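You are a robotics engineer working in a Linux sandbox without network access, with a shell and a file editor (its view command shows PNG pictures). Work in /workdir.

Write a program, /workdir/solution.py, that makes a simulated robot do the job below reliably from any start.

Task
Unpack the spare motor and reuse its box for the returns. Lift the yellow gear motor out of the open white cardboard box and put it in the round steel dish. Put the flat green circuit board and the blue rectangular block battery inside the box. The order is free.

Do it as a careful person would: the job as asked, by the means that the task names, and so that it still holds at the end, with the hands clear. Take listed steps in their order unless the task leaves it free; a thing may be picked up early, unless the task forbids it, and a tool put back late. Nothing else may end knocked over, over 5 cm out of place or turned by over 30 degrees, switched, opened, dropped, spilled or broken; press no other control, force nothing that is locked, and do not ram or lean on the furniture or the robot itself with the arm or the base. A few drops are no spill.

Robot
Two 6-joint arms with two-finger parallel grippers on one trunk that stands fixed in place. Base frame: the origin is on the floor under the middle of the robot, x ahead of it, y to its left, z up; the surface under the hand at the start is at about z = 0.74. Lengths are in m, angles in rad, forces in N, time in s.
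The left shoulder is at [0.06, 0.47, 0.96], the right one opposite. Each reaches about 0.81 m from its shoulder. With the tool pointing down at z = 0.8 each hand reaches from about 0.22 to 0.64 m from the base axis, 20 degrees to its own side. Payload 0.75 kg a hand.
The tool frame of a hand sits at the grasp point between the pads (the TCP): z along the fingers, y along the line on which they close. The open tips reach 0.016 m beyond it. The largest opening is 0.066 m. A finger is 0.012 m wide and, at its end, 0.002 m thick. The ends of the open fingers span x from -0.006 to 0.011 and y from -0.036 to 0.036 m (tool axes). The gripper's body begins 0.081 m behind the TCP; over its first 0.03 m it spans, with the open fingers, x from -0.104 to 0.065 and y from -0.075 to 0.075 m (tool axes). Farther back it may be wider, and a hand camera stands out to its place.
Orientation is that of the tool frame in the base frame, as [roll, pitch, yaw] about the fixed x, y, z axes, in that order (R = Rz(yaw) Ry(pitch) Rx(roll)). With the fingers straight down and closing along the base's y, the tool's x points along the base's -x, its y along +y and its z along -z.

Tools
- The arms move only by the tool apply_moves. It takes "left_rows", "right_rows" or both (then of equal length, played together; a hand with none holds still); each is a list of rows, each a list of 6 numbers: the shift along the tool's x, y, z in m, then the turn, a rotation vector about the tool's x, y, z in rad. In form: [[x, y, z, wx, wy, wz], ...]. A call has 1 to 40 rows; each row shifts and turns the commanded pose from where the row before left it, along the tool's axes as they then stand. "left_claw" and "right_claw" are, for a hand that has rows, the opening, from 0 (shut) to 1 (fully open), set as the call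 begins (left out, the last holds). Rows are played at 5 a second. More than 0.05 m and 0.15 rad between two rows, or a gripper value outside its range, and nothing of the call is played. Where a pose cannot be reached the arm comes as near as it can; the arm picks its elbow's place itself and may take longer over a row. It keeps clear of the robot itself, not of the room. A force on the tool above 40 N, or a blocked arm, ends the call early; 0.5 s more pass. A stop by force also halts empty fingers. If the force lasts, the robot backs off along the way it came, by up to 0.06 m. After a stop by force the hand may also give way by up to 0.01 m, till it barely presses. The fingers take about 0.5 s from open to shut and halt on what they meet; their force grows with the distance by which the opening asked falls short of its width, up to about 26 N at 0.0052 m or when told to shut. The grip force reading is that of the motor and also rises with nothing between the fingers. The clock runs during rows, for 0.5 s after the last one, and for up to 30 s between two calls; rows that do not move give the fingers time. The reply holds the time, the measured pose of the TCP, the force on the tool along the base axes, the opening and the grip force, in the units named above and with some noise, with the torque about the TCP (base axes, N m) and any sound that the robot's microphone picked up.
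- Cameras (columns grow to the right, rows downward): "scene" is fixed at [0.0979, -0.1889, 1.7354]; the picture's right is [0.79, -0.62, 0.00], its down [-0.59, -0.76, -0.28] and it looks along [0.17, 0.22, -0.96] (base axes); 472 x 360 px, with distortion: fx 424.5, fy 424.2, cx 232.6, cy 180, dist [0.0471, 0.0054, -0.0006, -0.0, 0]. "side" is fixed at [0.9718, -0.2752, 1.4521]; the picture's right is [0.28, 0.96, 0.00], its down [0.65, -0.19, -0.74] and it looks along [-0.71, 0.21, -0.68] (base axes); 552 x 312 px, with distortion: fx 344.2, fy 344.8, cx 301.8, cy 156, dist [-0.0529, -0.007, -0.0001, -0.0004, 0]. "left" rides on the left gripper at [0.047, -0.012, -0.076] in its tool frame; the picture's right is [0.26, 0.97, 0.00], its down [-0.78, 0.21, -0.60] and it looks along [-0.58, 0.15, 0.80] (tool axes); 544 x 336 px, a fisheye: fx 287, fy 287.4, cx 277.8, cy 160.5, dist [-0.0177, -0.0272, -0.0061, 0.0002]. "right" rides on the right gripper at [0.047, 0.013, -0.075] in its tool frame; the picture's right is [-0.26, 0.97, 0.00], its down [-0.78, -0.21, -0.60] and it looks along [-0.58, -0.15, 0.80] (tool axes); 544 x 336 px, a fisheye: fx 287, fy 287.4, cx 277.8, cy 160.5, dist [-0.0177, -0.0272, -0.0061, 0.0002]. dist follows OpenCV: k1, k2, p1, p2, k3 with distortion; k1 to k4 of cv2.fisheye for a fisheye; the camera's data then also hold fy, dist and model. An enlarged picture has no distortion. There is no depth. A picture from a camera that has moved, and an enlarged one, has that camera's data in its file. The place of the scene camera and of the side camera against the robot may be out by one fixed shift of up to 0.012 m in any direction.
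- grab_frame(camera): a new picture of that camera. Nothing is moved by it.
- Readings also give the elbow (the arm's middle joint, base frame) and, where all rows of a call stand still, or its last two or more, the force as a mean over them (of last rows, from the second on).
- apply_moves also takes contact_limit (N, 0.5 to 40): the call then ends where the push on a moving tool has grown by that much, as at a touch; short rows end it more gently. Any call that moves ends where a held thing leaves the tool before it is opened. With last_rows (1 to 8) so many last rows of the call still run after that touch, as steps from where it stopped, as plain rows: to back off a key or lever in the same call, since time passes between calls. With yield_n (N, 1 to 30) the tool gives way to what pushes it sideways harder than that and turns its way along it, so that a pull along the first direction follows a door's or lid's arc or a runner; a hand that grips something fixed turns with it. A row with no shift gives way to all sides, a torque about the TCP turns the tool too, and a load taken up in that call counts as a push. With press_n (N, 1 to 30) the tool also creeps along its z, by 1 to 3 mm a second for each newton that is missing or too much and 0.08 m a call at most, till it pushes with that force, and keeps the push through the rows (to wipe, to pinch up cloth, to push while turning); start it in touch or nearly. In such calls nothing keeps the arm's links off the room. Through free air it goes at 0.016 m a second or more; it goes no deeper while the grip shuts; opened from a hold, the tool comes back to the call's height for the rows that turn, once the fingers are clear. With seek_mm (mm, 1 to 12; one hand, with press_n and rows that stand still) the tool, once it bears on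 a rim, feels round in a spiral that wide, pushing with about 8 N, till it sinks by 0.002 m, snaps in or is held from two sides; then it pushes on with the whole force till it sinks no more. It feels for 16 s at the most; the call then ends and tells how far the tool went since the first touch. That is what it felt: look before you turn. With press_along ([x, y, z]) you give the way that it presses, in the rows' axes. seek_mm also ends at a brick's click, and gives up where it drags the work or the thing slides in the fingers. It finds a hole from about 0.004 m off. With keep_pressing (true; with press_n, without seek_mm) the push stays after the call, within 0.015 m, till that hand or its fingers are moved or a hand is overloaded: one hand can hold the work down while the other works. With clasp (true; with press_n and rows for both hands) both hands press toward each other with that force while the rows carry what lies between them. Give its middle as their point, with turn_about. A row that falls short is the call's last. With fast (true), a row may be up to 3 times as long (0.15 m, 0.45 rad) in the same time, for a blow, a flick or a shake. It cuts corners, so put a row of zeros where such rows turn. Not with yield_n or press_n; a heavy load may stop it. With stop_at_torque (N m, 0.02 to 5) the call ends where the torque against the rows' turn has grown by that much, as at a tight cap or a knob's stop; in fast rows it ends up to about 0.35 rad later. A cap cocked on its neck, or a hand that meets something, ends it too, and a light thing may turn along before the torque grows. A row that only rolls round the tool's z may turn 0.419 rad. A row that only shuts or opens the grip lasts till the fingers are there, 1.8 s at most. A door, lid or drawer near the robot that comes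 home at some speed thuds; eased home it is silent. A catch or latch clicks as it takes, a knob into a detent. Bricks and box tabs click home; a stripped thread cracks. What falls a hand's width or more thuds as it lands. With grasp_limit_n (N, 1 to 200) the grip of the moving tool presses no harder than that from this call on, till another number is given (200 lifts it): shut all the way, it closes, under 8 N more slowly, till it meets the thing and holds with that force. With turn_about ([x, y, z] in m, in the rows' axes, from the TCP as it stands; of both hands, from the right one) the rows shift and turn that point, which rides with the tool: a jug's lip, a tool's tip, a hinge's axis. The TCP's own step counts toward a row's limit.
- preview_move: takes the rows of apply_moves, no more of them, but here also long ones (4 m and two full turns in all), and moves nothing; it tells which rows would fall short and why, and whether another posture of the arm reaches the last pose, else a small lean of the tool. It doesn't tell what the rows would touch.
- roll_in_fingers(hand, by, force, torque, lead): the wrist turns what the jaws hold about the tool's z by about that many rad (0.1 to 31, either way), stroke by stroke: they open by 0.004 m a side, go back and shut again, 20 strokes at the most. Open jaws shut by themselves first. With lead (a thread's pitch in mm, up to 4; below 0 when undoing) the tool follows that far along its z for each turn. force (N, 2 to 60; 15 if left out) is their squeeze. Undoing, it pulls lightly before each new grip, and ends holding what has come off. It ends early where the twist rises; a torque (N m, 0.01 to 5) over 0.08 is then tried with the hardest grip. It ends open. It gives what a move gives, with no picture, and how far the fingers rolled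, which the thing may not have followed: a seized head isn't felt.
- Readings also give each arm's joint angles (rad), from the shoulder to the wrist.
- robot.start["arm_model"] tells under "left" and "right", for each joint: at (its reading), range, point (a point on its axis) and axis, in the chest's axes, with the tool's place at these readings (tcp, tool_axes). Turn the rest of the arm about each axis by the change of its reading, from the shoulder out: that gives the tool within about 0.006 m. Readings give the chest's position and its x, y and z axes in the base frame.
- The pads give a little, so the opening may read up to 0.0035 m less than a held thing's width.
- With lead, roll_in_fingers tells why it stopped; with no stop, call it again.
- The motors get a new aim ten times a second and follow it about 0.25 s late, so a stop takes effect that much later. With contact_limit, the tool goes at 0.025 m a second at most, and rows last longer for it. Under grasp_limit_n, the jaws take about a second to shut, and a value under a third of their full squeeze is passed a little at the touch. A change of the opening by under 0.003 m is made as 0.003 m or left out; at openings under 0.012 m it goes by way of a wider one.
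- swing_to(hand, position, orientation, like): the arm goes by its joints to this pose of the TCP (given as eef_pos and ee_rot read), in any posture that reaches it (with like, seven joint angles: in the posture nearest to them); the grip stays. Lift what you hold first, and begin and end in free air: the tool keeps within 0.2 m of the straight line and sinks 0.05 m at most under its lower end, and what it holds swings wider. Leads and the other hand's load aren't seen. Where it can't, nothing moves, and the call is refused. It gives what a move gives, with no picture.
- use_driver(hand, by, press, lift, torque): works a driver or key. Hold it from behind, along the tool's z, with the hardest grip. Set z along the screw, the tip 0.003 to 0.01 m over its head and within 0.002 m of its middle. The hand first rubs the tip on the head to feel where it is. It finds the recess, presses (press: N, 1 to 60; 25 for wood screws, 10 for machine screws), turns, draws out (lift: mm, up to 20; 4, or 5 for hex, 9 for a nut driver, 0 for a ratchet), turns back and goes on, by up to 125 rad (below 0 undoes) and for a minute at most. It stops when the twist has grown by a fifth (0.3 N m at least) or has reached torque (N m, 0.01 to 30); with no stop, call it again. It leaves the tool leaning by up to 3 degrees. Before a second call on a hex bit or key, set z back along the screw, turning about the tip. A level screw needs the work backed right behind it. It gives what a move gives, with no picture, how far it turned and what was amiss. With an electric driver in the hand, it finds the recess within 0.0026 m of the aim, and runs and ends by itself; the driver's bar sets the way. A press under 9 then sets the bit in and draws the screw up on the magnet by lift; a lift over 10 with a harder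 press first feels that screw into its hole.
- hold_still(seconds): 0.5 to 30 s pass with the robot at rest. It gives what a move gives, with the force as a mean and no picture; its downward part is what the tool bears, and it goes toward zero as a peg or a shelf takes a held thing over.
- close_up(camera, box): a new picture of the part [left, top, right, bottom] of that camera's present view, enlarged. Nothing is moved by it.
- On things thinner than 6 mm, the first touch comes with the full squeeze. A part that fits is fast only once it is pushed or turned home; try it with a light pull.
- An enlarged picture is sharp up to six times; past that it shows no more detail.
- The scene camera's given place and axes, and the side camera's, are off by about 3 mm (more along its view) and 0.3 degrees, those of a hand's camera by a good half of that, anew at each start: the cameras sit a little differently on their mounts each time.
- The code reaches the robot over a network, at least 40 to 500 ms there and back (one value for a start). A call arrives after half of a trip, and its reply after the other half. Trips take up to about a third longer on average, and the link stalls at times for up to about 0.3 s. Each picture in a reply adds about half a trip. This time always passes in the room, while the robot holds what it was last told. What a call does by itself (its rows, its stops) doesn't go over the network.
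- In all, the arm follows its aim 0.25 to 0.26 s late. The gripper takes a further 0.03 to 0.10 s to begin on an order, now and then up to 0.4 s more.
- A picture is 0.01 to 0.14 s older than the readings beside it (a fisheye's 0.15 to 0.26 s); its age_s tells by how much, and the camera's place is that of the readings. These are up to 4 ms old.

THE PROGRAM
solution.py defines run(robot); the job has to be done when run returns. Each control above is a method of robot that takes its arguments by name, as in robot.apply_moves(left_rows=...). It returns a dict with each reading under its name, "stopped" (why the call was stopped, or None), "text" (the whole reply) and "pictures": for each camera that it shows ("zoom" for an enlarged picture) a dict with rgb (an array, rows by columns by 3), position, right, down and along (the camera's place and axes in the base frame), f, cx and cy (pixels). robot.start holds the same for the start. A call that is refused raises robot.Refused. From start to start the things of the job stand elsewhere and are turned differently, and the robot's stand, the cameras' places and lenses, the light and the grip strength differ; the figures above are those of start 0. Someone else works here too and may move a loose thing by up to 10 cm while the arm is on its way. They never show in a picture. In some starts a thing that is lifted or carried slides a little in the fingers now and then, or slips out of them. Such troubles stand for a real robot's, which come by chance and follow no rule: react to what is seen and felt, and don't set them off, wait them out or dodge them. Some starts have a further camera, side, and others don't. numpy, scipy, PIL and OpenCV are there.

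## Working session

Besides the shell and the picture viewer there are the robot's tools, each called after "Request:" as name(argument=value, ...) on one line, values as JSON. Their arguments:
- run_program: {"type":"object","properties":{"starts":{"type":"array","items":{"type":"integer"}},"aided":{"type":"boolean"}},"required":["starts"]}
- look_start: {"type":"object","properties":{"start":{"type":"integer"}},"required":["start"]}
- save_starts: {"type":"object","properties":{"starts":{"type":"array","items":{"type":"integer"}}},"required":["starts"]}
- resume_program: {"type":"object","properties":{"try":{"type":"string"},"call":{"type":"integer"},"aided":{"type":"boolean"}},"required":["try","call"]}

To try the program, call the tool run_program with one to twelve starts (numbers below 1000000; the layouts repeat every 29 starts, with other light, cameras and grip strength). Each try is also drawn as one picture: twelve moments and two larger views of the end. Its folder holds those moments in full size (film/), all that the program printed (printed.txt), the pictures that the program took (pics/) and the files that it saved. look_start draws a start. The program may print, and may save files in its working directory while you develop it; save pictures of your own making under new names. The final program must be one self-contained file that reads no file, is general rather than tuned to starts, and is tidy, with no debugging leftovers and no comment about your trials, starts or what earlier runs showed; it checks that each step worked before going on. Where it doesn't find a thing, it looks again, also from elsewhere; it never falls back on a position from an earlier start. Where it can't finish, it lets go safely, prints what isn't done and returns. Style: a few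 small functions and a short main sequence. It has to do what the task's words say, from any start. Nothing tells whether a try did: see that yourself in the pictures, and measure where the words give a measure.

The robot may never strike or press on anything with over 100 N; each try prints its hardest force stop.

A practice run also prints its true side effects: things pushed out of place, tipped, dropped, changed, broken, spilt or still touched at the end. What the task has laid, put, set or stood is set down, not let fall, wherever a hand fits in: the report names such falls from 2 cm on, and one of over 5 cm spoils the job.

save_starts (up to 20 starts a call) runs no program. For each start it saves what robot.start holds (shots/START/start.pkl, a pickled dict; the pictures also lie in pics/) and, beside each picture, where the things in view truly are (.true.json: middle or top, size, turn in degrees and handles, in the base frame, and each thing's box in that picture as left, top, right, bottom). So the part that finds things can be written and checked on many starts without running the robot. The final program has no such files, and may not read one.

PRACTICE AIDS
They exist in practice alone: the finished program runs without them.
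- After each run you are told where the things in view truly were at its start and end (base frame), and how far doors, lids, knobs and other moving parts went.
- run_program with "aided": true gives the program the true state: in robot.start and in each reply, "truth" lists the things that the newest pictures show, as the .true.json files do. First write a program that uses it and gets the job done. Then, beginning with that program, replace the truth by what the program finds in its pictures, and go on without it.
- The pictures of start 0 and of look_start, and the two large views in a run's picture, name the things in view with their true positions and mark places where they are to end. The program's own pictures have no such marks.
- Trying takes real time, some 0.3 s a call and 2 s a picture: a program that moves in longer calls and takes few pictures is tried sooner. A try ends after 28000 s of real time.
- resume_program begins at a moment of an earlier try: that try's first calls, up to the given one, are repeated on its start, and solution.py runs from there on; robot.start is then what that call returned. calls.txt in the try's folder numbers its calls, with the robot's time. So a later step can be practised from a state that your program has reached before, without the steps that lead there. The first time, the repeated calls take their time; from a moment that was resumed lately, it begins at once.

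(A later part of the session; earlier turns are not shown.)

Request:
run_program(starts=[81,70,71,72,73,74,84,85,86,66,61,59], aided=true)

```text
start 81: the program ran to its end; ended at 270 s after 168 calls; force stops 0; side effects: none; picture: runs/023_start81/film.png
truly, at the start (base frame, m): gear motor middle [0.315, -0.066, 0.766], turned 62.0 degrees; parts dish top [0.587, 0.147, 0.754], turned -4.0 degrees; blinker kit board middle [0.631, -0.277, 0.746], turned 57.0 degrees; spares box middle [0.312, -0.067, 0.788], turned 62.0 degrees; block battery middle [0.371, -0.206, 0.764], turned -71.0 degrees; red probe middle [0.398, -0.278, 0.745], turned -135.0 degrees; black probe middle [0.428, -0.308, 0.745], turned -135.0 degrees; green rechargeable cell middle [0.492, -0.209, 0.748], turned -135.0 degrees; orange rechargeable cell middle [0.502, -0.22, 0.748], turned -135.0 degrees; foam pad middle [0.312, -0.067, 0.748], turned 62.0 degrees; blue rechargeable cell middle [0.513, -0.23, 0.748], turned -135.0 degrees; cell tray middle [0.509, -0.226, 0.744], turned -135.0 degrees; purple rechargeable cell middle [0.524, -0.241, 0.748], turned -135.0 degrees; black test lead plug middle [0.34, -0.453, 0.779], turned -135.0 degrees; black test lead middle [0.37, -0.41, 0.746]; clear glass fuse middle [0.465, -0.387, 0.743], turned -126.0 degrees
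truly, at the end (base frame, m): gear motor middle [0.588, 0.146, 0.766], turned 57.0 degrees; parts dish top [0.587, 0.147, 0.754], turned -4.0 degrees; blinker kit board middle [0.312, -0.07, 0.753], turned -26.0 degrees; spares box middle [0.313, -0.066, 0.788], turned 62.0 degrees; block battery middle [0.324, -0.037, 0.76], turned 155.0 degrees; red test lead plug middle [0.318, -0.474, 0.779], turned -135.0 degrees; black test lead plug middle [0.34, -0.453, 0.779], turned -135.0 degrees; meter dial middle [0.364, -0.499, 0.778], turned to 0.0 degrees (shut 0.0, open 270.0); red test lead middle [0.28, -0.413, 0.746]; multimeter middle [0.371, -0.506, 0.758], turned -135.0 degrees; black test lead middle [0.37, -0.41, 0.746]; new carbon filter middle [0.271, -0.599, 0.745], turned -135.0 degrees; push switch middle [0.14, -0.647, 0.774], turned -46.0 degrees; push switch middle [0.15, -0.661, 0.775], turned -123.0 degrees; push switch middle [0.127, -0.661, 0.779], turned 135.0 degrees; push switch middle [0.138, -0.661, 0.774], turned -54.0 degrees
truly, parts that move: meter dial turns from 0 (shut) to 270 (open) degrees: 0 at the start, 0 to 0 on the way, 0 at the end; front case latch turns from 0 (shut) to 178 (open) degrees: 178 at the start, 178 to 178 on the way, 178 at the end; switch plunger slides from 0 (shut) to 2 (open) mm: -0 at the start, -0 to -0 on the way, -0 at the end; kitchen scale tare button slides from 0 (shut) to 2 (open) mm: -0 at the start, -0 to -0 on the way, -0 at the end; motor axle turns from 0 (shut) to 360 (open) degrees: -0 at the start, -0 to -0 on the way, -0 at the end; tester power key slides from 0 (shut) to 2 (open) mm: -0 at the start, -0 to -0 on the way, -0 at the end; fan power key slides from 0 (shut) to 2 (open) mm: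 -0 at the start, -0 to -0 on the way, -0 at the end
Looking again: the circuit board lies otherwise than it did.

start 70: the program ran to its end; ended at 445 s after 253 calls; force stops 0; side effects: none; picture: runs/023_start70/film.png
truly, at the start (base frame, m): gear motor middle [0.416, -0.079, 0.766], turned 107.0 degrees; parts dish top [0.544, 0.141, 0.754], turned 98.0 degrees; blinker kit board middle [0.636, -0.281, 0.746], turned 118.0 degrees; spares box middle [0.414, -0.082, 0.788], turned 107.0 degrees; block battery middle [0.218, -0.228, 0.764], turned 128.0 degrees; red probe middle [0.398, -0.278, 0.745], turned -135.0 degrees; foam pad middle [0.414, -0.082, 0.748], turned 107.0 degrees; black probe middle [0.428, -0.308, 0.745], turned -135.0 degrees; green rechargeable cell middle [0.492, -0.209, 0.748], turned -135.0 degrees; orange rechargeable cell middle [0.502, -0.22, 0.748], turned -135.0 degrees; blue rechargeable cell middle [0.513, -0.23, 0.748], turned -135.0 degrees; cell tray middle [0.509, -0.226, 0.744], turned -135.0 degrees; purple rechargeable cell middle [0.524, -0.241, 0.748], turned -135.0 degrees; black test lead plug middle [0.34, -0.453, 0.779], turned -135.0 degrees; red test lead middle [0.28, -0.413, 0.746]; black test lead middle [0.37, -0.41, 0.746]
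truly, at the end (base frame, m): gear motor middle [0.546, 0.152, 0.766], turned 170.0 degrees; parts dish top [0.544, 0.141, 0.754], turned 98.0 degrees; blinker kit board middle [0.421, -0.099, 0.754], turned 22.0 degrees; spares box middle [0.422, -0.092, 0.788], turned 111.0 degrees; block battery middle [0.409, -0.065, 0.759], turned 18.0 degrees; red test lead plug middle [0.318, -0.474, 0.779], turned -135.0 degrees; black test lead plug middle [0.34, -0.453, 0.779], turned -135.0 degrees; meter dial middle [0.364, -0.499, 0.778], turned to 0.0 degrees (shut 0.0, open 270.0); red test lead middle [0.28, -0.413, 0.746]; multimeter middle [0.371, -0.506, 0.758], turned -135.0 degrees; black test lead middle [0.37, -0.41, 0.746]; new carbon filter middle [0.271, -0.599, 0.745], turned -135.0 degrees; switch plunger middle [0.16, -0.666, 0.784], slid to -0.0 (shut 0.0, open 0.002); switch plunger middle [0.148, -0.659, 0.783], slid to -0.0 (shut 0.0, open 0.002); push switch middle [0.14, -0.647, 0.774], turned -46.0 degrees; push switch middle [0.159, -0.665, 0.775], turned -133.0 degrees
truly, parts that move: meter dial turns from 0 (shut) to 270 (open) degrees: 0 at the start, 0 to 0 on the way, 0 at the end; front case latch turns from 0 (shut) to 178 (open) degrees: 178 at the start, 178 to 178 on the way, 178 at the end; kitchen scale tare button slides from 0 (shut) to 2 (open) mm: -0 at the start, -0 to -0 on the way, -0 at the end; switch plunger slides from 0 (shut) to 2 (open) mm: -0 at the start, -0 to -0 on the way, -0 at the end; motor axle turns from 0 (shut) to 360 (open) degrees: -0 at the start, -0 to -0 on the way, -0 at the end; fan power key slides from 0 (shut) to 2 (open) mm: -0 at the start, -0 to -0 on the way, -0 at the end; tester power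 key slides from 0 (shut) to 2 (open) mm: -0 at the start, -0 to -0 on the way, -0 at the end; fan rotor turns from 0 (shut) to 360 (open) degrees: 0 at the start, 0 to 0 on the way, 0 at the end
Looking again: the motor doesn't show where it was.
Looking again: the box doesn't show where it was.

start 71: the program ran to its end; ended at 344 s after 224 calls; force stops 0; side effects: none; picture: runs/023_start71/film.png
truly, at the start (base frame, m): gear motor middle [0.324, -0.092, 0.766], turned -45.0 degrees; parts dish top [0.282, 0.227, 0.754], turned 9.0 degrees; blinker kit board middle [0.456, -0.023, 0.746], turned 19.0 degrees; spares box middle [0.324, -0.089, 0.788], turned -45.0 degrees; block battery middle [0.233, -0.187, 0.764], turned 36.0 degrees; soldering iron middle [0.456, 0.136, 0.78], turned -90.0 degrees; steel parts dish middle [0.282, 0.227, 0.761], turned 9.0 degrees; foam pad middle [0.324, -0.089, 0.748], turned -45.0 degrees; iron stand middle [0.455, 0.122, 0.763], turned -90.0 degrees; green rechargeable cell middle [0.446, -0.1, 0.748], turned -90.0 degrees; red probe middle [0.428, -0.215, 0.745], turned -90.0 degrees; orange rechargeable cell middle [0.461, -0.1, 0.748], turned -90.0 degrees; tin of brass wool middle [0.54, 0.115, 0.755], turned -90.0 degrees; blue rechargeable cell middle [0.476, -0.1, 0.748], turned -90.0 degrees; cell tray middle [0.47, -0.1, 0.744], turned -90.0 degrees; black probe middle [0.47, -0.215, 0.745], turned -90.0 degrees
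truly, at the end (base frame, m): gear motor middle [0.275, 0.234, 0.766], turned -138.0 degrees; parts dish top [0.282, 0.227, 0.754], turned 9.0 degrees; blinker kit board middle [0.325, -0.085, 0.753], turned 45.0 degrees; spares box middle [0.324, -0.088, 0.788], turned -45.0 degrees; block battery middle [0.346, -0.109, 0.761], turned 45.0 degrees; spares box lid middle [0.28, -0.5, 0.744], turned -90.0 degrees; microfibre cloth middle [0.289, 0.658, 0.761], its own corners [[0.334, 0.761, 0.743], [0.37, 0.645, 0.743], [0.239, 0.528, 0.743], [0.289, 0.717, 0.804]], 28% lying open; nail brush middle [0.45, 0.52, 0.757], turned -80.0 degrees; red test lead middle [0.44, -0.394, 0.746]; supply lead plug middle [0.463, 0.369, 0.768], turned -90.0 degrees; motor axle middle [0.252, 0.241, 0.763], turned to -0.0 degrees (shut 0.0, open 360.0); red test lead plug middle [0.51, -0.41, 0.779], turned -90.0 degrees; black test lead plug middle [0.51, -0.38, 0.779], turned -90.0 degrees; LED lamp board middle [0.455, 0.35, 0.749], turned -90.0 degrees; steel parts dish middle [0.282, 0.227, 0.761], turned 9.0 degrees; cross screwdriver middle [0.525, 0.5, 0.755], turned -86.0 degrees
truly, parts that move: meter dial turns from 0 (shut) to 270 (open) degrees: 0 at the start, 0 to 0 on the way, 0 at the end; voltage dial turns from 0 (shut) to 270 (open) degrees: 0 at the start, 0 to 0 on the way, 0 at the end; supply power key slides from 0 (shut) to 2 (open) mm: -0 at the start, -0 to -0 on the way, -0 at the end; station power key slides from 0 (shut) to 2 (open) mm: -0 at the start, -0 to -0 on the way, -0 at the end; motor axle turns from 0 (shut) to 360 (open) degrees: -0 at the start, -0 to -0 on the way, -0 at the end
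Looking again: the motor lies otherwise than it did.
Looking again: the motor slipped out of the fingers.

start 72: the program ran to its end; ended at 368 s after 251 calls; force stops 0; side effects: none; picture: runs/023_start72/film.png
truly, at the start (base frame, m): gear motor middle [0.415, 0.061, 0.766], turned 90.0 degrees; parts dish top [0.312, 0.313, 0.754], turned 38.0 degrees; blinker kit board middle [0.614, 0.044, 0.746], turned -91.0 degrees; spares box middle [0.413, 0.058, 0.788], turned 90.0 degrees; block battery middle [0.301, -0.257, 0.764], turned -53.0 degrees; soldering iron middle [0.506, 0.236, 0.78], turned -90.0 degrees; steel parts dish middle [0.312, 0.313, 0.761], turned 38.0 degrees; foam pad middle [0.413, 0.058, 0.748], turned 90.0 degrees; iron stand middle [0.505, 0.222, 0.763], turned -90.0 degrees; tin of brass wool middle [0.59, 0.215, 0.755], turned -90.0 degrees; green rechargeable cell middle [0.496, 0.0, 0.748], turned -90.0 degrees; orange rechargeable cell middle [0.511, 0.0, 0.748], turned -90.0 degrees; reel of solder middle [0.607, 0.15, 0.755], turned 150.0 degrees; blue rechargeable cell middle [0.526, 0.0, 0.748], turned -90.0 degrees; cell tray middle [0.52, 0.0, 0.744], turned -90.0 degrees; purple rechargeable cell middle [0.541, 0.0, 0.748], turned -90.0 degrees
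truly, at the end (base frame, m): gear motor middle [0.324, 0.311, 0.766], turned 45.0 degrees; parts dish top [0.312, 0.313, 0.754], turned 38.0 degrees; blinker kit board middle [0.412, 0.063, 0.756], turned 3.0 degrees; spares box middle [0.412, 0.053, 0.788], turned 90.0 degrees; block battery middle [0.415, 0.027, 0.757], turned 2.0 degrees; spares box lid middle [0.33, -0.4, 0.744], turned -90.0 degrees; steel parts dish middle [0.312, 0.313, 0.761], turned 38.0 degrees; supply lead plug middle [0.513, 0.469, 0.768], turned -90.0 degrees; LED lamp board middle [0.505, 0.45, 0.749], turned -90.0 degrees; nail brush middle [0.5, 0.62, 0.757], turned -80.0 degrees; microfibre cloth middle [0.339, 0.758, 0.761], its own corners [[0.384, 0.861, 0.743], [0.42, 0.745, 0.743], [0.289, 0.628, 0.743], [0.339, 0.817, 0.804]], 28% lying open; red test lead middle [0.49, -0.294, 0.746]
truly, parts that move: switch plunger slides from 0 (shut) to 2 (open) mm: -0 at the start, -0 to -0 on the way, -0 at the end; meter dial turns from 0 (shut) to 270 (open) degrees: 0 at the start, 0 to 0 on the way, 0 at the end; motor axle turns from 0 (shut) to 360 (open) degrees: -0 at the start, -0 to -0 on the way, -0 at the end; voltage dial turns from 0 (shut) to 270 (open) degrees: 0 at the start, 0 to 0 on the way, 0 at the end; heat dial turns from 0 (shut) to 270 (open) degrees: 0 at the start, 0 to 0 on the way, 0 at the end; station power key slides from 0 (shut) to 2 (open) mm: -0 at the start, -0 to -0 on the way, -0 at the end; fan power key slides from 0 (shut) to 2 (open) mm: -0 at the start, -0 to -0 on the way, -0 at the end
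Looking again: the circuit board lies otherwise than it did.

start 73: the program ran to its end; ended at 291 s after 164 calls; force stops 0; side effects: none; picture: runs/023_start73/film.png
truly, at the start (base frame, m): gear motor middle [0.29, 0.038, 0.766], turned -118.0 degrees; parts dish top [0.252, 0.235, 0.754], turned 152.0 degrees; blinker kit board middle [0.579, 0.008, 0.746], turned 160.0 degrees; spares box middle [0.293, 0.039, 0.788], turned -118.0 degrees; block battery middle [0.23, -0.261, 0.764], turned 82.0 degrees; red test lead plug middle [0.51, -0.36, 0.779], turned -90.0 degrees; foam pad middle [0.293, 0.039, 0.748], turned -118.0 degrees; black test lead plug middle [0.51, -0.33, 0.779], turned -90.0 degrees; spares box lid middle [0.28, -0.45, 0.744], turned -90.0 degrees; steel parts dish middle [0.252, 0.235, 0.761], turned 152.0 degrees; red test lead middle [0.44, -0.344, 0.746]; meter dial middle [0.56, -0.345, 0.778], turned to 0.0 degrees (shut 0.0, open 270.0); soldering iron middle [0.456, 0.186, 0.78], turned -90.0 degrees; new carbon filter middle [0.565, -0.482, 0.745], turned -90.0 degrees; push switch bin middle [0.52, -0.627, 0.765], turned -90.0 degrees; front case latch middle [0.567, -0.593, 0.765], turned to 178.0 degrees (shut 0.0, open 178.0)
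truly, at the end (base frame, m): gear motor middle [0.247, 0.246, 0.766], turned -146.0 degrees; parts dish top [0.252, 0.235, 0.754], turned 152.0 degrees; blinker kit board middle [0.29, 0.036, 0.753], turned 154.0 degrees; spares box middle [0.293, 0.041, 0.788], turned -117.0 degrees; block battery middle [0.309, 0.066, 0.76], turned -29.0 degrees; spares box lid middle [0.28, -0.45, 0.744], turned -90.0 degrees; supply lead plug middle [0.463, 0.419, 0.768], turned -90.0 degrees; motor axle middle [0.226, 0.256, 0.763], turned to -0.0 degrees (shut 0.0, open 360.0); nail brush middle [0.45, 0.57, 0.757], turned -80.0 degrees; LED lamp board middle [0.455, 0.4, 0.749], turned -90.0 degrees; microfibre cloth middle [0.289, 0.708, 0.761], its own corners [[0.334, 0.811, 0.743], [0.37, 0.695, 0.743], [0.239, 0.578, 0.743], [0.289, 0.767, 0.804]], 28% lying open; red test lead middle [0.44, -0.344, 0.746]; steel parts dish middle [0.252, 0.235, 0.761], turned 152.0 degrees; red test lead plug middle [0.51, -0.36, 0.779], turned -90.0 degrees; black test lead plug middle [0.51, -0.33, 0.779], turned -90.0 degrees; push switch middle [0.507, -0.628, 0.779], turned -180.0 degrees
truly, parts that move: meter dial turns from 0 (shut) to 270 (open) degrees: 0 at the start, 0 to 0 on the way, 0 at the end; front case latch turns from 0 (shut) to 178 (open) degrees: 178 at the start, 178 to 178 on the way, 178 at the end; switch plunger slides from 0 (shut) to 2 (open) mm: -0 at the start, -0 to -0 on the way, -0 at the end; voltage dial turns from 0 (shut) to 270 (open) degrees: 0 at the start, 0 to 0 on the way, 0 at the end; heat dial turns from 0 (shut) to 270 (open) degrees: 0 at the start, 0 to 0 on the way, 0 at the end; station power key slides from 0 (shut) to 2 (open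) mm: -0 at the start, -0 to -0 on the way, -0 at the end; motor axle turns from 0 (shut) to 360 (open) degrees: -0 at the start, -0 to -0 on the way, -0 at the end; fan power key slides from 0 (shut) to 2 (open) mm: -0 at the start, -0 to -0 on the way, -0 at the end
Looking again: the circuit board lies otherwise than it did.

start 74: the program ran to its end; ended at 342 s after 245 calls; force stops 1, the hardest at 40 N; side effects: none; picture: runs/023_start74/film.png
truly, at the start (base frame, m): gear motor middle [0.381, -0.04, 0.766], turned -66.0 degrees; parts dish top [0.358, 0.242, 0.754], turned 5.0 degrees; blinker kit board middle [0.613, 0.059, 0.746], turned 90.0 degrees; spares box middle [0.382, -0.037, 0.788], turned -66.0 degrees; block battery middle [0.243, -0.25, 0.764], turned 125.0 degrees; foam pad middle [0.382, -0.037, 0.748], turned -66.0 degrees; red probe middle [0.478, -0.115, 0.745], turned -90.0 degrees; steel parts dish middle [0.358, 0.242, 0.761], turned 5.0 degrees; black probe middle [0.52, -0.115, 0.745], turned -90.0 degrees; green rechargeable cell middle [0.496, 0.0, 0.748], turned -90.0 degrees; orange rechargeable cell middle [0.511, 0.0, 0.748], turned -90.0 degrees; soldering iron middle [0.506, 0.236, 0.78], turned -90.0 degrees; blue rechargeable cell middle [0.526, 0.0, 0.748], turned -90.0 degrees; cell tray middle [0.52, 0.0, 0.744], turned -90.0 degrees; purple rechargeable cell middle [0.541, 0.0, 0.748], turned -90.0 degrees; red test lead middle [0.49, -0.294, 0.746]
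truly, at the end (base frame, m): gear motor middle [0.371, 0.238, 0.766], turned 34.0 degrees; parts dish top [0.358, 0.242, 0.754], turned 5.0 degrees; blinker kit board middle [0.38, -0.035, 0.755], turned -155.0 degrees; spares box middle [0.38, -0.036, 0.788], turned -68.0 degrees; block battery middle [0.382, -0.034, 0.785], turned 22.0 degrees; spares box lid middle [0.33, -0.4, 0.744], turned -90.0 degrees; supply lead plug middle [0.513, 0.469, 0.768], turned -90.0 degrees; steel parts dish middle [0.358, 0.242, 0.761], turned 5.0 degrees; LED lamp board middle [0.505, 0.45, 0.749], turned -90.0 degrees; nail brush middle [0.5, 0.62, 0.757], turned -80.0 degrees; microfibre cloth middle [0.339, 0.758, 0.761], its own corners [[0.384, 0.861, 0.743], [0.42, 0.745, 0.743], [0.289, 0.628, 0.743], [0.339, 0.817, 0.804]], 28% lying open; push switch middle [0.557, -0.578, 0.779], turned -180.0 degrees; red test lead middle [0.49, -0.294, 0.746]
truly, parts that move: switch plunger slides from 0 (shut) to 2 (open) mm: -0 at the start, -0 to -0 on the way, -0 at the end; meter dial turns from 0 (shut) to 270 (open) degrees: 0 at the start, 0 to 0 on the way, 0 at the end; motor axle turns from 0 (shut) to 360 (open) degrees: -0 at the start, -0 to -0 on the way, -0 at the end; heat dial turns from 0 (shut) to 270 (open) degrees: 0 at the start, 0 to 0 on the way, 0 at the end; station power key slides from 0 (shut) to 2 (open) mm: -0 at the start, -0 to -0 on the way, -0 at the end; fan power key slides from 0 (shut) to 2 (open) mm: -0 at the start, -0 to -0 on the way, -0 at the end; fan rotor turns from 0 (shut) to 360 (open) degrees: 0 at the start, 0 to 0 on the way, 0 at the end
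Looking again: stopped in row 1 (right hand): the force on the tool passed its limit at 40 N (the readings are from after the stop); the commanded pose is now the measured one.

start 84: the program ran to its end; ended at 1568 s after 698 calls; force stops 0; side effects: none; picture: runs/023_start84/film.png
truly, at the start (base frame, m): gear motor middle [0.339, -0.055, 0.766], turned 70.0 degrees; parts dish top [0.285, 0.129, 0.754], turned 131.0 degrees; blinker kit board middle [0.52, -0.035, 0.746], turned -90.0 degrees; spares box middle [0.336, -0.057, 0.788], turned 70.0 degrees; block battery middle [0.226, -0.278, 0.764], turned -116.0 degrees; red probe middle [0.428, -0.215, 0.745], turned -90.0 degrees; black probe middle [0.47, -0.215, 0.745], turned -90.0 degrees; green rechargeable cell middle [0.446, -0.1, 0.748], turned -90.0 degrees; foam pad middle [0.336, -0.057, 0.748], turned 70.0 degrees; orange rechargeable cell middle [0.461, -0.1, 0.748], turned -90.0 degrees; blue rechargeable cell middle [0.476, -0.1, 0.748], turned -90.0 degrees; black test lead plug middle [0.51, -0.38, 0.779], turned -90.0 degrees; cell tray middle [0.47, -0.1, 0.744], turned -90.0 degrees; steel parts dish middle [0.285, 0.129, 0.761], turned 131.0 degrees; black test lead middle [0.502, -0.328, 0.746]; purple rechargeable cell middle [0.491, -0.1, 0.748], turned -90.0 degrees
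truly, at the end (base frame, m): gear motor middle [0.288, 0.136, 0.778], turned -146.0 degrees; parts dish top [0.285, 0.129, 0.754], turned 131.0 degrees; blinker kit board middle [0.52, -0.035, 0.746], turned -90.0 degrees; spares box middle [0.33, -0.058, 0.788], turned 67.0 degrees; block battery middle [0.226, -0.278, 0.764], turned -116.0 degrees; spares box lid middle [0.28, -0.5, 0.744], turned -90.0 degrees; nail brush middle [0.45, 0.52, 0.757], turned -80.0 degrees; supply lead plug middle [0.463, 0.369, 0.768], turned -90.0 degrees; red test lead middle [0.44, -0.394, 0.746]; red test lead plug middle [0.51, -0.41, 0.779], turned -90.0 degrees; LED lamp board middle [0.455, 0.35, 0.749], turned -90.0 degrees; black test lead plug middle [0.51, -0.38, 0.779], turned -90.0 degrees; cross screwdriver middle [0.525, 0.5, 0.755], turned -86.0 degrees; black test lead middle [0.502, -0.328, 0.746]; meter dial middle [0.56, -0.395, 0.778], turned to 0.0 degrees (shut 0.0, open 270.0); motor axle middle [0.267, 0.145, 0.775], turned to 0.0 degrees (shut 0.0, open 360.0)
truly, parts that move: meter dial turns from 0 (shut) to 270 (open) degrees: 0 at the start, 0 to 0 on the way, 0 at the end; voltage dial turns from 0 (shut) to 270 (open) degrees: 0 at the start, 0 to 0 on the way, 0 at the end; supply power key slides from 0 (shut) to 2 (open) mm: -0 at the start, -0 to -0 on the way, -0 at the end; heat dial turns from 0 (shut) to 270 (open) degrees: 0 at the start, 0 to 0 on the way, 0 at the end; motor axle turns from 0 (shut) to 360 (open) degrees: -0 at the start, -0 to -0 on the way, 0 at the end; station power key slides from 0 (shut) to 2 (open) mm: -0 at the start, -0 to -0 on the way, -0 at the end
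Looking again: the box doesn't show where it was.
Looking again: the motor doesn't show where it was.
Looking again: the box can't be found.
Looking again: the box can't be found.
Looking again: the box can't be found.
Looking again: the box can't be found.
Looking again: the box can't be found.
Looking again: the box can't be found.
Looking again: the box can't be found.
Looking again: the box can't be found.
Looking again: the box can't be found.
Looking again: the box can't be found.
Looking again: the box can't be found.
Looking again: the box can't be found.
Looking again: the box can't be found.
Looking again: the box can't be found.
Looking again: the box can't be found.
Looking again: the box can't be found.
Looking again: the box can't be found.
Looking again: the box can't be found.
Looking again: the box can't be found.
Looking again: the box can't be found.
Looking again: the box can't be found.
Looking again: the box can't be found.
Looking again: the box can't be found.
Looking again: the box can't be found.
Not done: the circuit board isn't in the box.
Not done: the battery isn't in the box.

start 85: the program ran to its end; ended at 261 s after 155 calls; force stops 0; side effects: none; picture: runs/023_start85/film.png
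truly, at the start (base frame, m): gear motor middle [0.309, -0.073, 0.766], turned -135.0 degrees; parts dish top [0.29, 0.128, 0.754], turned -32.0 degrees; blinker kit board middle [0.578, 0.007, 0.746], turned -10.0 degrees; spares box middle [0.312, -0.073, 0.788], turned -135.0 degrees; block battery middle [0.312, -0.354, 0.764], turned -72.0 degrees; steel parts dish middle [0.29, 0.128, 0.761], turned -32.0 degrees; soldering iron middle [0.456, 0.186, 0.78], turned -90.0 degrees; iron stand middle [0.455, 0.172, 0.763], turned -90.0 degrees; foam pad middle [0.312, -0.073, 0.748], turned -135.0 degrees; green rechargeable cell middle [0.446, -0.05, 0.748], turned -90.0 degrees; orange rechargeable cell middle [0.461, -0.05, 0.748], turned -90.0 degrees; blue rechargeable cell middle [0.476, -0.05, 0.748], turned -90.0 degrees; cell tray middle [0.47, -0.05, 0.744], turned -90.0 degrees; purple rechargeable cell middle [0.491, -0.05, 0.748], turned -90.0 degrees; tin of brass wool middle [0.54, 0.165, 0.755], turned -90.0 degrees; reel of solder middle [0.557, 0.1, 0.755], turned 150.0 degrees
truly, at the end (base frame, m): gear motor middle [0.284, 0.14, 0.766], turned -147.0 degrees; parts dish top [0.29, 0.128, 0.754], turned -32.0 degrees; blinker kit board middle [0.308, -0.076, 0.753], turned -48.0 degrees; spares box middle [0.309, -0.069, 0.788], turned -136.0 degrees; block battery middle [0.332, -0.051, 0.759], turned -48.0 degrees; spares box lid middle [0.28, -0.45, 0.744], turned -90.0 degrees; supply lead plug middle [0.463, 0.419, 0.768], turned -90.0 degrees; nail brush middle [0.45, 0.57, 0.757], turned -80.0 degrees; LED lamp board middle [0.455, 0.4, 0.749], turned -90.0 degrees; microfibre cloth middle [0.289, 0.708, 0.761], its own corners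 [[0.334, 0.811, 0.743], [0.37, 0.695, 0.743], [0.239, 0.578, 0.743], [0.289, 0.767, 0.804]], 28% lying open; red test lead middle [0.44, -0.344, 0.746]; red test lead plug middle [0.51, -0.36, 0.779], turned -90.0 degrees; black test lead plug middle [0.51, -0.33, 0.779], turned -90.0 degrees; supply lead middle [0.532, 0.39, 0.76]; cross screwdriver middle [0.525, 0.55, 0.755], turned -86.0 degrees; push switch bin middle [0.52, -0.627, 0.765], turned -90.0 degrees
truly, parts that move: voltage dial turns from 0 (shut) to 270 (open) degrees: 0 at the start, 0 to 0 on the way, 0 at the end; heat dial turns from 0 (shut) to 270 (open) degrees: 0 at the start, 0 to 0 on the way, 0 at the end; station power key slides from 0 (shut) to 2 (open) mm: -0 at the start, -0 to -0 on the way, -0 at the end; meter dial turns from 0 (shut) to 270 (open) degrees: 0 at the start, 0 to 0 on the way, 0 at the end; motor axle turns from 0 (shut) to 360 (open) degrees: -0 at the start, -0 to -0 on the way, -0 at the end; fan power key slides from 0 (shut) to 2 (open) mm: -0 at the start, -0 to -0 on the way, -0 at the end

start 86: the program ran to its end; ended at 315 s after 203 calls; force stops 0; side effects: none; picture: runs/023_start86/film.png
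truly, at the start (base frame, m): gear motor middle [0.269, 0.119, 0.766], turned 37.0 degrees; parts dish top [0.349, 0.377, 0.754], turned -24.0 degrees; blinker kit board middle [0.636, 0.145, 0.746], turned -113.0 degrees; spares box middle [0.266, 0.119, 0.788], turned 37.0 degrees; block battery middle [0.404, -0.072, 0.764], turned -73.0 degrees; motor axle middle [0.291, 0.11, 0.763], turned to -0.0 degrees (shut 0.0, open 360.0); foam pad middle [0.266, 0.119, 0.748], turned 37.0 degrees; red probe middle [0.478, -0.015, 0.745], turned -90.0 degrees; green rechargeable cell middle [0.496, 0.1, 0.748], turned -90.0 degrees; black probe middle [0.52, -0.015, 0.745], turned -90.0 degrees; orange rechargeable cell middle [0.511, 0.1, 0.748], turned -90.0 degrees; steel parts dish middle [0.349, 0.377, 0.761], turned -24.0 degrees; blue rechargeable cell middle [0.526, 0.1, 0.748], turned -90.0 degrees; soldering iron middle [0.506, 0.336, 0.78], turned -90.0 degrees; cell tray middle [0.52, 0.1, 0.744], turned -90.0 degrees; purple rechargeable cell middle [0.541, 0.1, 0.748], turned -90.0 degrees
truly, at the end (base frame, m): gear motor middle [0.359, 0.379, 0.766], turned 69.0 degrees; parts dish top [0.349, 0.377, 0.754], turned -24.0 degrees; blinker kit board middle [0.269, 0.117, 0.755], turned -54.0 degrees; spares box middle [0.265, 0.118, 0.788], turned 37.0 degrees; block battery middle [0.241, 0.102, 0.758], turned -51.0 degrees; steel parts dish middle [0.349, 0.377, 0.761], turned -24.0 degrees; spares box lid middle [0.33, -0.3, 0.744], turned -90.0 degrees; soldering iron middle [0.506, 0.336, 0.78], turned -90.0 degrees; supply lead plug middle [0.513, 0.569, 0.768], turned -90.0 degrees; LED lamp board middle [0.505, 0.55, 0.749], turned -90.0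 degrees; iron stand middle [0.505, 0.322, 0.763], turned -90.0 degrees; push switch bin middle [0.57, -0.477, 0.765], turned -90.0 degrees
truly, parts that move: motor axle turns from 0 (shut) to 360 (open) degrees: -0 at the start, -0 to -0 on the way, -0 at the end; switch plunger slides from 0 (shut) to 2 (open) mm: -0 at the start, -0 to -0 on the way, -0 at the end; meter dial turns from 0 (shut) to 270 (open) degrees: 0 at the start, 0 to 0 on the way, 0 at the end; voltage dial turns from 0 (shut) to 270 (open) degrees: 0 at the start, 0 to 0 on the way, 0 at the end; heat dial turns from 0 (shut) to 270 (open) degrees: 0 at the start, 0 to 0 on the way, 0 at the end; fan power key slides from 0 (shut) to 2 (open) mm: -0 at the start, -0 to -0 on the way, -0 at the end
Looking again: the battery doesn't show in the box.

start 66: the program ran to its end; ended at 248 s after 173 calls; force stops 0; side effects: none; picture: runs/023_start66/film.png
truly, at the start (base frame, m): gear motor middle [0.317, -0.064, 0.766], turned -161.0 degrees; parts dish top [0.287, 0.143, 0.754], turned 69.0 degrees; blinker kit board middle [0.621, -0.062, 0.746], turned 163.0 degrees; spares box middle [0.32, -0.065, 0.788], turned -161.0 degrees; block battery middle [0.411, -0.326, 0.764], turned -106.0 degrees; steel parts dish middle [0.287, 0.143, 0.761], turned 69.0 degrees; soldering iron middle [0.506, 0.136, 0.78], turned -90.0 degrees; foam pad middle [0.32, -0.065, 0.748], turned -161.0 degrees; iron stand middle [0.505, 0.122, 0.763], turned -90.0 degrees; green rechargeable cell middle [0.496, -0.1, 0.748], turned -90.0 degrees; orange rechargeable cell middle [0.511, -0.1, 0.748], turned -90.0 degrees; tin of brass wool middle [0.59, 0.115, 0.755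], turned -90.0 degrees; blue rechargeable cell middle [0.526, -0.1, 0.748], turned -90.0 degrees; cell tray middle [0.52, -0.1, 0.744], turned -90.0 degrees; red probe middle [0.478, -0.215, 0.745], turned -90.0 degrees; purple rechargeable cell middle [0.541, -0.1, 0.748], turned -90.0 degrees
truly, at the end (base frame, m): gear motor middle [0.281, 0.154, 0.766], turned -146.0 degrees; parts dish top [0.287, 0.143, 0.754], turned 69.0 degrees; blinker kit board middle [0.314, -0.062, 0.756], turned -70.0 degrees; spares box middle [0.319, -0.064, 0.788], turned -161.0 degrees; block battery middle [0.325, -0.054, 0.784], turned -72.0 degrees; spares box lid middle [0.33, -0.5, 0.744], turned -90.0 degrees; microfibre cloth middle [0.339, 0.658, 0.761], its own corners [[0.384, 0.761, 0.743], [0.42, 0.645, 0.743], [0.289, 0.528, 0.743], [0.339, 0.717, 0.804]], 28% lying open; nail brush middle [0.5, 0.52, 0.757], turned -80.0 degrees; red test lead middle [0.49, -0.394, 0.746]; supply lead plug middle [0.513, 0.369, 0.768], turned -90.0 degrees; LED lamp board middle [0.505, 0.35, 0.749], turned -90.0 degrees; red test lead plug middle [0.56, -0.41, 0.779], turned -90.0 degrees; motor axle middle [0.26, 0.164, 0.763], turned to -0.0 degrees (shut 0.0, open 360.0); black test lead plug middle [0.56, -0.38, 0.779], turned -90.0 degrees
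truly, parts that move: voltage dial turns from 0 (shut) to 270 (open) degrees: 0 at the start, 0 to 0 on the way, 0 at the end; motor axle turns from 0 (shut) to 360 (open) degrees: -0 at the start, -0 to -0 on the way, -0 at the end; fan power key slides from 0 (shut) to 2 (open) mm: -0 at the start, -0 to -0 on the way, -0 at the end; meter dial turns from 0 (shut) to 270 (open) degrees: 0 at the start, 0 to 0 on the way, 0 at the end

start 61: the program ran to its end; ended at 272 s after 178 calls; force stops 0; side effects: none; picture: runs/023_start61/film.png
truly, at the start (base frame, m): gear motor middle [0.323, -0.001, 0.766], turned -1.0 degrees; parts dish top [0.303, 0.241, 0.754], turned -83.0 degrees; blinker kit board middle [0.611, -0.053, 0.746], turned 73.0 degrees; spares box middle [0.32, 0.001, 0.788], turned -1.0 degrees; block battery middle [0.344, -0.254, 0.764], turned -87.0 degrees; foam pad middle [0.32, 0.001, 0.748], turned -1.0 degrees; green rechargeable cell middle [0.496, -0.1, 0.748], turned -90.0 degrees; orange rechargeable cell middle [0.511, -0.1, 0.748], turned -90.0 degrees; red probe middle [0.478, -0.215, 0.745], turned -90.0 degrees; blue rechargeable cell middle [0.526, -0.1, 0.748], turned -90.0 degrees; cell tray middle [0.52, -0.1, 0.744], turned -90.0 degrees; purple rechargeable cell middle [0.541, -0.1, 0.748], turned -90.0 degrees; black probe middle [0.52, -0.215, 0.745], turned -90.0 degrees; steel parts dish middle [0.303, 0.241, 0.761], turned -83.0 degrees; soldering iron middle [0.506, 0.136, 0.78], turned -90.0 degrees; unmarked spare chip middle [0.625, -0.145, 0.75], turned -90.0 degrees
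truly, at the end (base frame, m): gear motor middle [0.312, 0.24, 0.766], turned 43.0 degrees; parts dish top [0.303, 0.241, 0.754], turned -83.0 degrees; blinker kit board middle [0.324, 0.005, 0.753], turned 91.0 degrees; spares box middle [0.32, 0.001, 0.788], turned -1.0 degrees; block battery middle [0.29, 0.0, 0.76], turned -89.0 degrees; spares box lid middle [0.33, -0.5, 0.744], turned -90.0 degrees; microfibre cloth middle [0.339, 0.658, 0.761], its own corners [[0.384, 0.761, 0.743], [0.42, 0.645, 0.743], [0.289, 0.528, 0.743], [0.339, 0.717, 0.804]], 28% lying open; steel parts dish middle [0.303, 0.241, 0.761], turned -83.0 degrees; nail brush middle [0.5, 0.52, 0.757], turned -80.0 degrees; red test lead middle [0.49, -0.394, 0.746]; supply lead plug middle [0.513, 0.369, 0.768], turned -90.0 degrees; red test lead plug middle [0.56, -0.41, 0.779], turned -90.0 degrees; LED lamp board middle [0.505, 0.35, 0.749], turned -90.0 degrees; black test lead plug middle [0.56, -0.38, 0.779], turned -90.0 degrees
truly, parts that move: voltage dial turns from 0 (shut) to 270 (open) degrees: 0 at the start, 0 to 0 on the way, 0 at the end; motor axle turns from 0 (shut) to 360 (open) degrees: -0 at the start, -0 to -0 on the way, -0 at the end; fan power key slides from 0 (shut) to 2 (open) mm: -0 at the start, -0 to -0 on the way, -0 at the end

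start 59: the program ran to its end; ended at 242 s after 176 calls; force stops 0; side effects: none; picture: runs/023_start59/film.png
truly, at the start (base frame, m): gear motor middle [0.373, 0.009, 0.766], turned 19.0 degrees; parts dish top [0.342, 0.34, 0.754], turned -94.0 degrees; blinker kit board middle [0.618, 0.055, 0.746], turned 28.0 degrees; spares box middle [0.37, 0.01, 0.788], turned 19.0 degrees; block battery middle [0.387, -0.262, 0.764], turned -138.0 degrees; soldering iron middle [0.506, 0.236, 0.78], turned -90.0 degrees; iron stand middle [0.505, 0.222, 0.763], turned -90.0 degrees; steel parts dish middle [0.342, 0.34, 0.761], turned -94.0 degrees; motor axle middle [0.391, -0.006, 0.763], turned to -0.0 degrees (shut 0.0, open 360.0); foam pad middle [0.37, 0.01, 0.748], turned 19.0 degrees; tin of brass wool middle [0.59, 0.215, 0.755], turned -90.0 degrees; green rechargeable cell middle [0.496, 0.0, 0.748], turned -90.0 degrees; reel of solder middle [0.607, 0.15, 0.755], turned 150.0 degrees; orange rechargeable cell middle [0.511, 0.0, 0.748], turned -90.0 degrees; blue rechargeable cell middle [0.526, 0.0, 0.748], turned -90.0 degrees; cell tray middle [0.52, 0.0, 0.744], turned -90.0 degrees
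truly, at the end (base frame, m): gear motor middle [0.352, 0.343, 0.766], turned 67.0 degrees; parts dish top [0.342, 0.34, 0.754], turned -94.0 degrees; blinker kit board middle [0.369, 0.009, 0.755], turned -69.0 degrees; spares box middle [0.37, 0.011, 0.788], turned 19.0 degrees; block battery middle [0.369, 0.012, 0.786], turned -70.0 degrees; spares box lid middle [0.33, -0.4, 0.744], turned -90.0 degrees; steel parts dish middle [0.342, 0.34, 0.761], turned -94.0 degrees; supply lead plug middle [0.513, 0.469, 0.768], turned -90.0 degrees; LED lamp board middle [0.505, 0.45, 0.749], turned -90.0 degrees; microfibre cloth middle [0.339, 0.758, 0.761], its own corners [[0.384, 0.861, 0.743], [0.42, 0.745, 0.743], [0.289, 0.628, 0.743], [0.339, 0.817, 0.804]], 28% lying open; nail brush middle [0.5, 0.62, 0.757], turned -80.0 degrees; red test lead middle [0.49, -0.294, 0.746]
truly, parts that move: motor axle turns from 0 (shut) to 360 (open) degrees: -0 at the start, -0 to -0 on the way, -0 at the end; meter dial turns from 0 (shut) to 270 (open) degrees: 0 at the start, 0 to 0 on the way, 0 at the end; voltage dial turns from 0 (shut) to 270 (open) degrees: 0 at the start, 0 to 0 on the way, 0 at the end; fan power key slides from 0 (shut) to 2 (open) mm: -0 at the start, -0 to -0 on the way, -0 at the end; heat dial turns from 0 (shut) to 270 (open) degrees: 0 at the start, 0 to 0 on the way, 0 at the end
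```

```bash
cd /workdir/dev; grep -v -E '^ +[0-9]+ (left|right) to' ../runs/023_start84/dbg.txt | cut -c1-190 | head -90; python3 ev.py 023_start84 | cut -c1-200
```

```text
   locate box [((0.62), [0.342, -0.056], None), ((0.31), [0.66, -0.264], None), ((0.23), [0.649, -0.156], None)]
      err box [6.2 0.9] 0 true [0.336, -0.057, 0.788] 70.0 0
   locate dish [((0.65), [0.292, 0.136], None), ((0.27), [0.676, -0.401], None)]
      err dish [7.2 7.4] -40 true [0.285, 0.129, 0.761] 131.0 0
   locate circuit board [((0.9), [0.529, -0.033], None), ((0.42), [0.572, 0.06], None)]
      err circuit board [8.9 2.1] -1 true [0.52, -0.035, 0.746] -90.0 0
   locate motor [((0.89), [0.354, -0.059], 'box')]
      err motor [-0.8  1.8] -1 true [0.339, -0.055, 0.766] 70.0 0
   locate battery [((0.86), [0.233, -0.282], None), ((0.59), [0.235, -0.281], None), ((0.52), [0.234, -0.279], None)]
      err battery [ 7.  -4.1] 8 true [0.226, -0.278, 0.764] -116.0 0
   look 10 left True [ 0.1  7.9  5.4 -0.8  4.1  3.6]
   look 12 left True [ 4.4  1.9 -1.7  0.2  0.1  0. ]
   look 14 left True [-0.5 -1.5  1.1 -0.  -0.  -0.1]
   look 17 right True [-1.1  7.2  8.1  6.3  2.1 -3.9]
   look 19 right True [ 3.1 -3.6 -3.4 -0.2  0.3 -0.1]
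   look 21 right True [ 0.2  1.3 -0.2  0.  -0.1  0.2]
ways motor [((0.7), 'left', 0), ((1.0), 'left', 0), ((2.4), 'right', 0), ((2.5), 'right', 0)]
   look 24 left True [-1.  -1.5 -2.   0.  -0.  -0.1]
   rim box 0.38 [ 0.9  1.5 -0.1]
      elsewhere 0.34
      err box [7.1 2.4] 0 true [0.336, -0.057, 0.788] 70.0 0
   locate motor [((0.96), [0.356, -0.061], 'box')]
      err motor [1.4 0.7] -3 true [0.339, -0.055, 0.766] 70.0 0
  grasp 0.7 [-0.0005 -0.0003  0.0222]
   look 26 left True [ 0.  -0.2 -0.1  0.  -0.  -0. ]
   rim box 0.28 [-0.7 -1.9  0.3]
      elsewhere 0.32
      err box [7.1 2.4] 0 true [0.336, -0.057, 0.788] 70.0 0
TROUBLE 26 the box doesn't show where it was
   locate box [((0.62), [0.342, -0.056], None), ((0.32), [0.66, -0.264], None), ((0.26), [0.654, -0.156], None)]
   locate dish [((0.65), [0.292, 0.137], None), ((0.27), [0.697, -0.399], None), ((0.12), [0.319, -0.073], None)]
      err dish [7.3 7.7] -34 true [0.285, 0.129, 0.761] 131.0 0
   locate motor [((0.36), [0.356, -0.057], None), ((0.17), [0.516, -0.021], None)]
   inside motor 0.0
   look 35 left True [-0.3  1.6  0.2 -0.1  0.1  0.2]
   locate box [((0.18), [0.124, 0.379], None), ((0.01), [0.483, 0.52], None)]
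   locate motor [((0.26), [0.569, 0.127], None)]
   inside motor 0.0
   look 37 left True [ 1.  -0.3 -0.4  0.1 -0.  -0. ]
   locate box [((0.39), [0.342, -0.057], None), ((0.39), [0.342, -0.057], None), ((0.14), [0.476, 0.083], None)]
   locate motor [((0.44), [0.567, 0.119], None)]
      err motor [227.9 173.7] 44 true [0.339, -0.055, 0.766] 70.0 0
   look 39 left True [ 0.1 -0.3  0.6 -0.1 -0.  -0.1]
   locate box [((0.19), [0.49, 0.091], None), ((0.1), [0.358, -0.048], None), ((0.06), [0.687, 0.11], None)]
   look 41 left True [-1.   0.6 -0.7  0.1  0.   0.1]
   locate box [((0.31), [0.344, -0.057], None), ((0.15), [0.276, 0.141], None), ((0.0), [0.642, -0.1], None)]
   look 44 right True [-1.1 -0.2 -0.7 -0.   0.1  0. ]
   locate box [((0.1), [0.556, -0.52], None), ((0.09), [0.564, -0.521], None)]
   look 46 right True [ 0.5 -0.4 -0.4 -0.  -0.1 -0.1]
   locate box [((0.46), [0.341, -0.056], None), ((0.19), [0.44, -0.095], None), ((0.09), [0.306, 0.061], None)]
   look 48 right True [0.  0.7 0.2 0.  0.  0. ]
   locate box [((0.53), [0.341, -0.057], None), ((0.21), [0.595, -0.186], None), ((0.16), [0.473, -0.103], None)]
   look 50 right True [-0.6  0.9  0.6 -0.1 -0.  -0. ]
   locate box [((0.16), [0.305, 0.114], None), ((0.13), [0.492, 0.088], None), ((0.01), [0.436, 0.352], None)]
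ways motor [((2.6), 'left', 0), ((4.7), 'left', 0)]
   look 54 left True [ 1.4  0.1  2.1 -0.1 -0.2 -0.1]
   locate motor []
TROUBLE 54 the motor doesn't show where it was
   locate box [((0.62), [0.342, -0.056], None), ((0.32), [0.66, -0.264], None), ((0.3), [0.576, -0.416], None)]
   locate dish [((0.65), [0.292, 0.137], None), ((0.32), [0.711, -0.399], None), ((0.11), [0.366, -0.069], None)]
   locate motor [((0.36), [0.356, -0.056], None), ((0.17), [0.516, -0.021], None)]
   inside motor 0.0
   look 63 left True [-1.1  0.5 -0.5  0.   0.1  0.1]
   locate box [((0.16), [0.134, 0.38], None), ((0.02), [0.463, 0.513], None)]
   locate motor []
   inside motor 0.0
   look 65 left True [ 0.7 -0.1 -0.3  0.1 -0.   0. ]
   locate box [((0.37), [0.342, -0.057], None), ((0.37), [0.342, -0.057], None), ((0.21), [0.488, 0.107], None)]
   locate motor [((0.43), [0.568, 0.121], None)]
   inside motor 0.0
   look 67 left True [-0.1 -0.4  0.5 -0.1  0.  -0.1]
   locate box [((0.12), [0.457, 0.077], None), ((0.1), [0.368, -0.038], None), ((0.09), [0.691, 0.14], None)]
   locate motor []
   inside motor 0.0
   look 69 left True [-0.8  0.6 -0.5 -0.  -0.   0. ]
   locate box [((0.31), [0.344, -0.057], None), ((0.14), [0.267, 0.158], None), ((0.03), [0.509, -0.327], None)]
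   locate motor []
   inside motor 0.0
   look 72 right True [-0.1 -1.   0.2  0.   0.1  0. ]
   locate box [((0.1), [0.554, -0.522], None)]
   locate motor []
   inside motor 0.0
   look 74 right True [ 0.8 -0.2 -0.3 -0.  -0.1 -0.1]
   locate box [((0.45), [0.341, -0.056], None), ((0.12), [0.426, -0.082], None), ((0.05), [0.308, 0.058], None)]
   locate motor [((0.46), [0.353, -0.049], None)]
      err motor [-1.4 13.1] -6 true [0.339, -0.055, 0.766] 70.0 0
   look 76 right True [-0.1  0.6  0.3  0.1 -0.   0. ]
   locate box [((0.5), [0.341, -0.057], None), ((0.2), [0.595, -0.186], None), ((0.2), [0.55, -0.358], None)]
   look 78 right True [-0.8  1.   0.4 -0.1  0.  -0. ]
   locate box [((0.15), [0.483, 0.131], None), ((0.11), [0.277, 0.114], None), ((0.01), [0.444, 0.363], None)]
023_start84 699
  moved motor calls 84 85 by 9mm -2deg to [0.331, -0.053, 0.766] 0 hand 47>34mm
  moved box calls 84 85 by 9mm -3deg to [0.328, -0.055, 0.788] 0 hand 28>29mm
  hold motor@93 w27.2 f23 rel[  7. -17.   4.]: 100:[11. 11.  3.] t2 105:[11.  8.  1.] t2 end 115 28s 
  END {'motor': ([0.288, 0.136, 0.778], 0), 'board': ([0.52, -0.035, 0.746], 0), 'box': ([0.33, -0.058, 0.788], 0), 'batt': ([0.226, -0.278, 0.764], 0), 'dish': ([0.285, 0.129, 0.761], 0)}
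```

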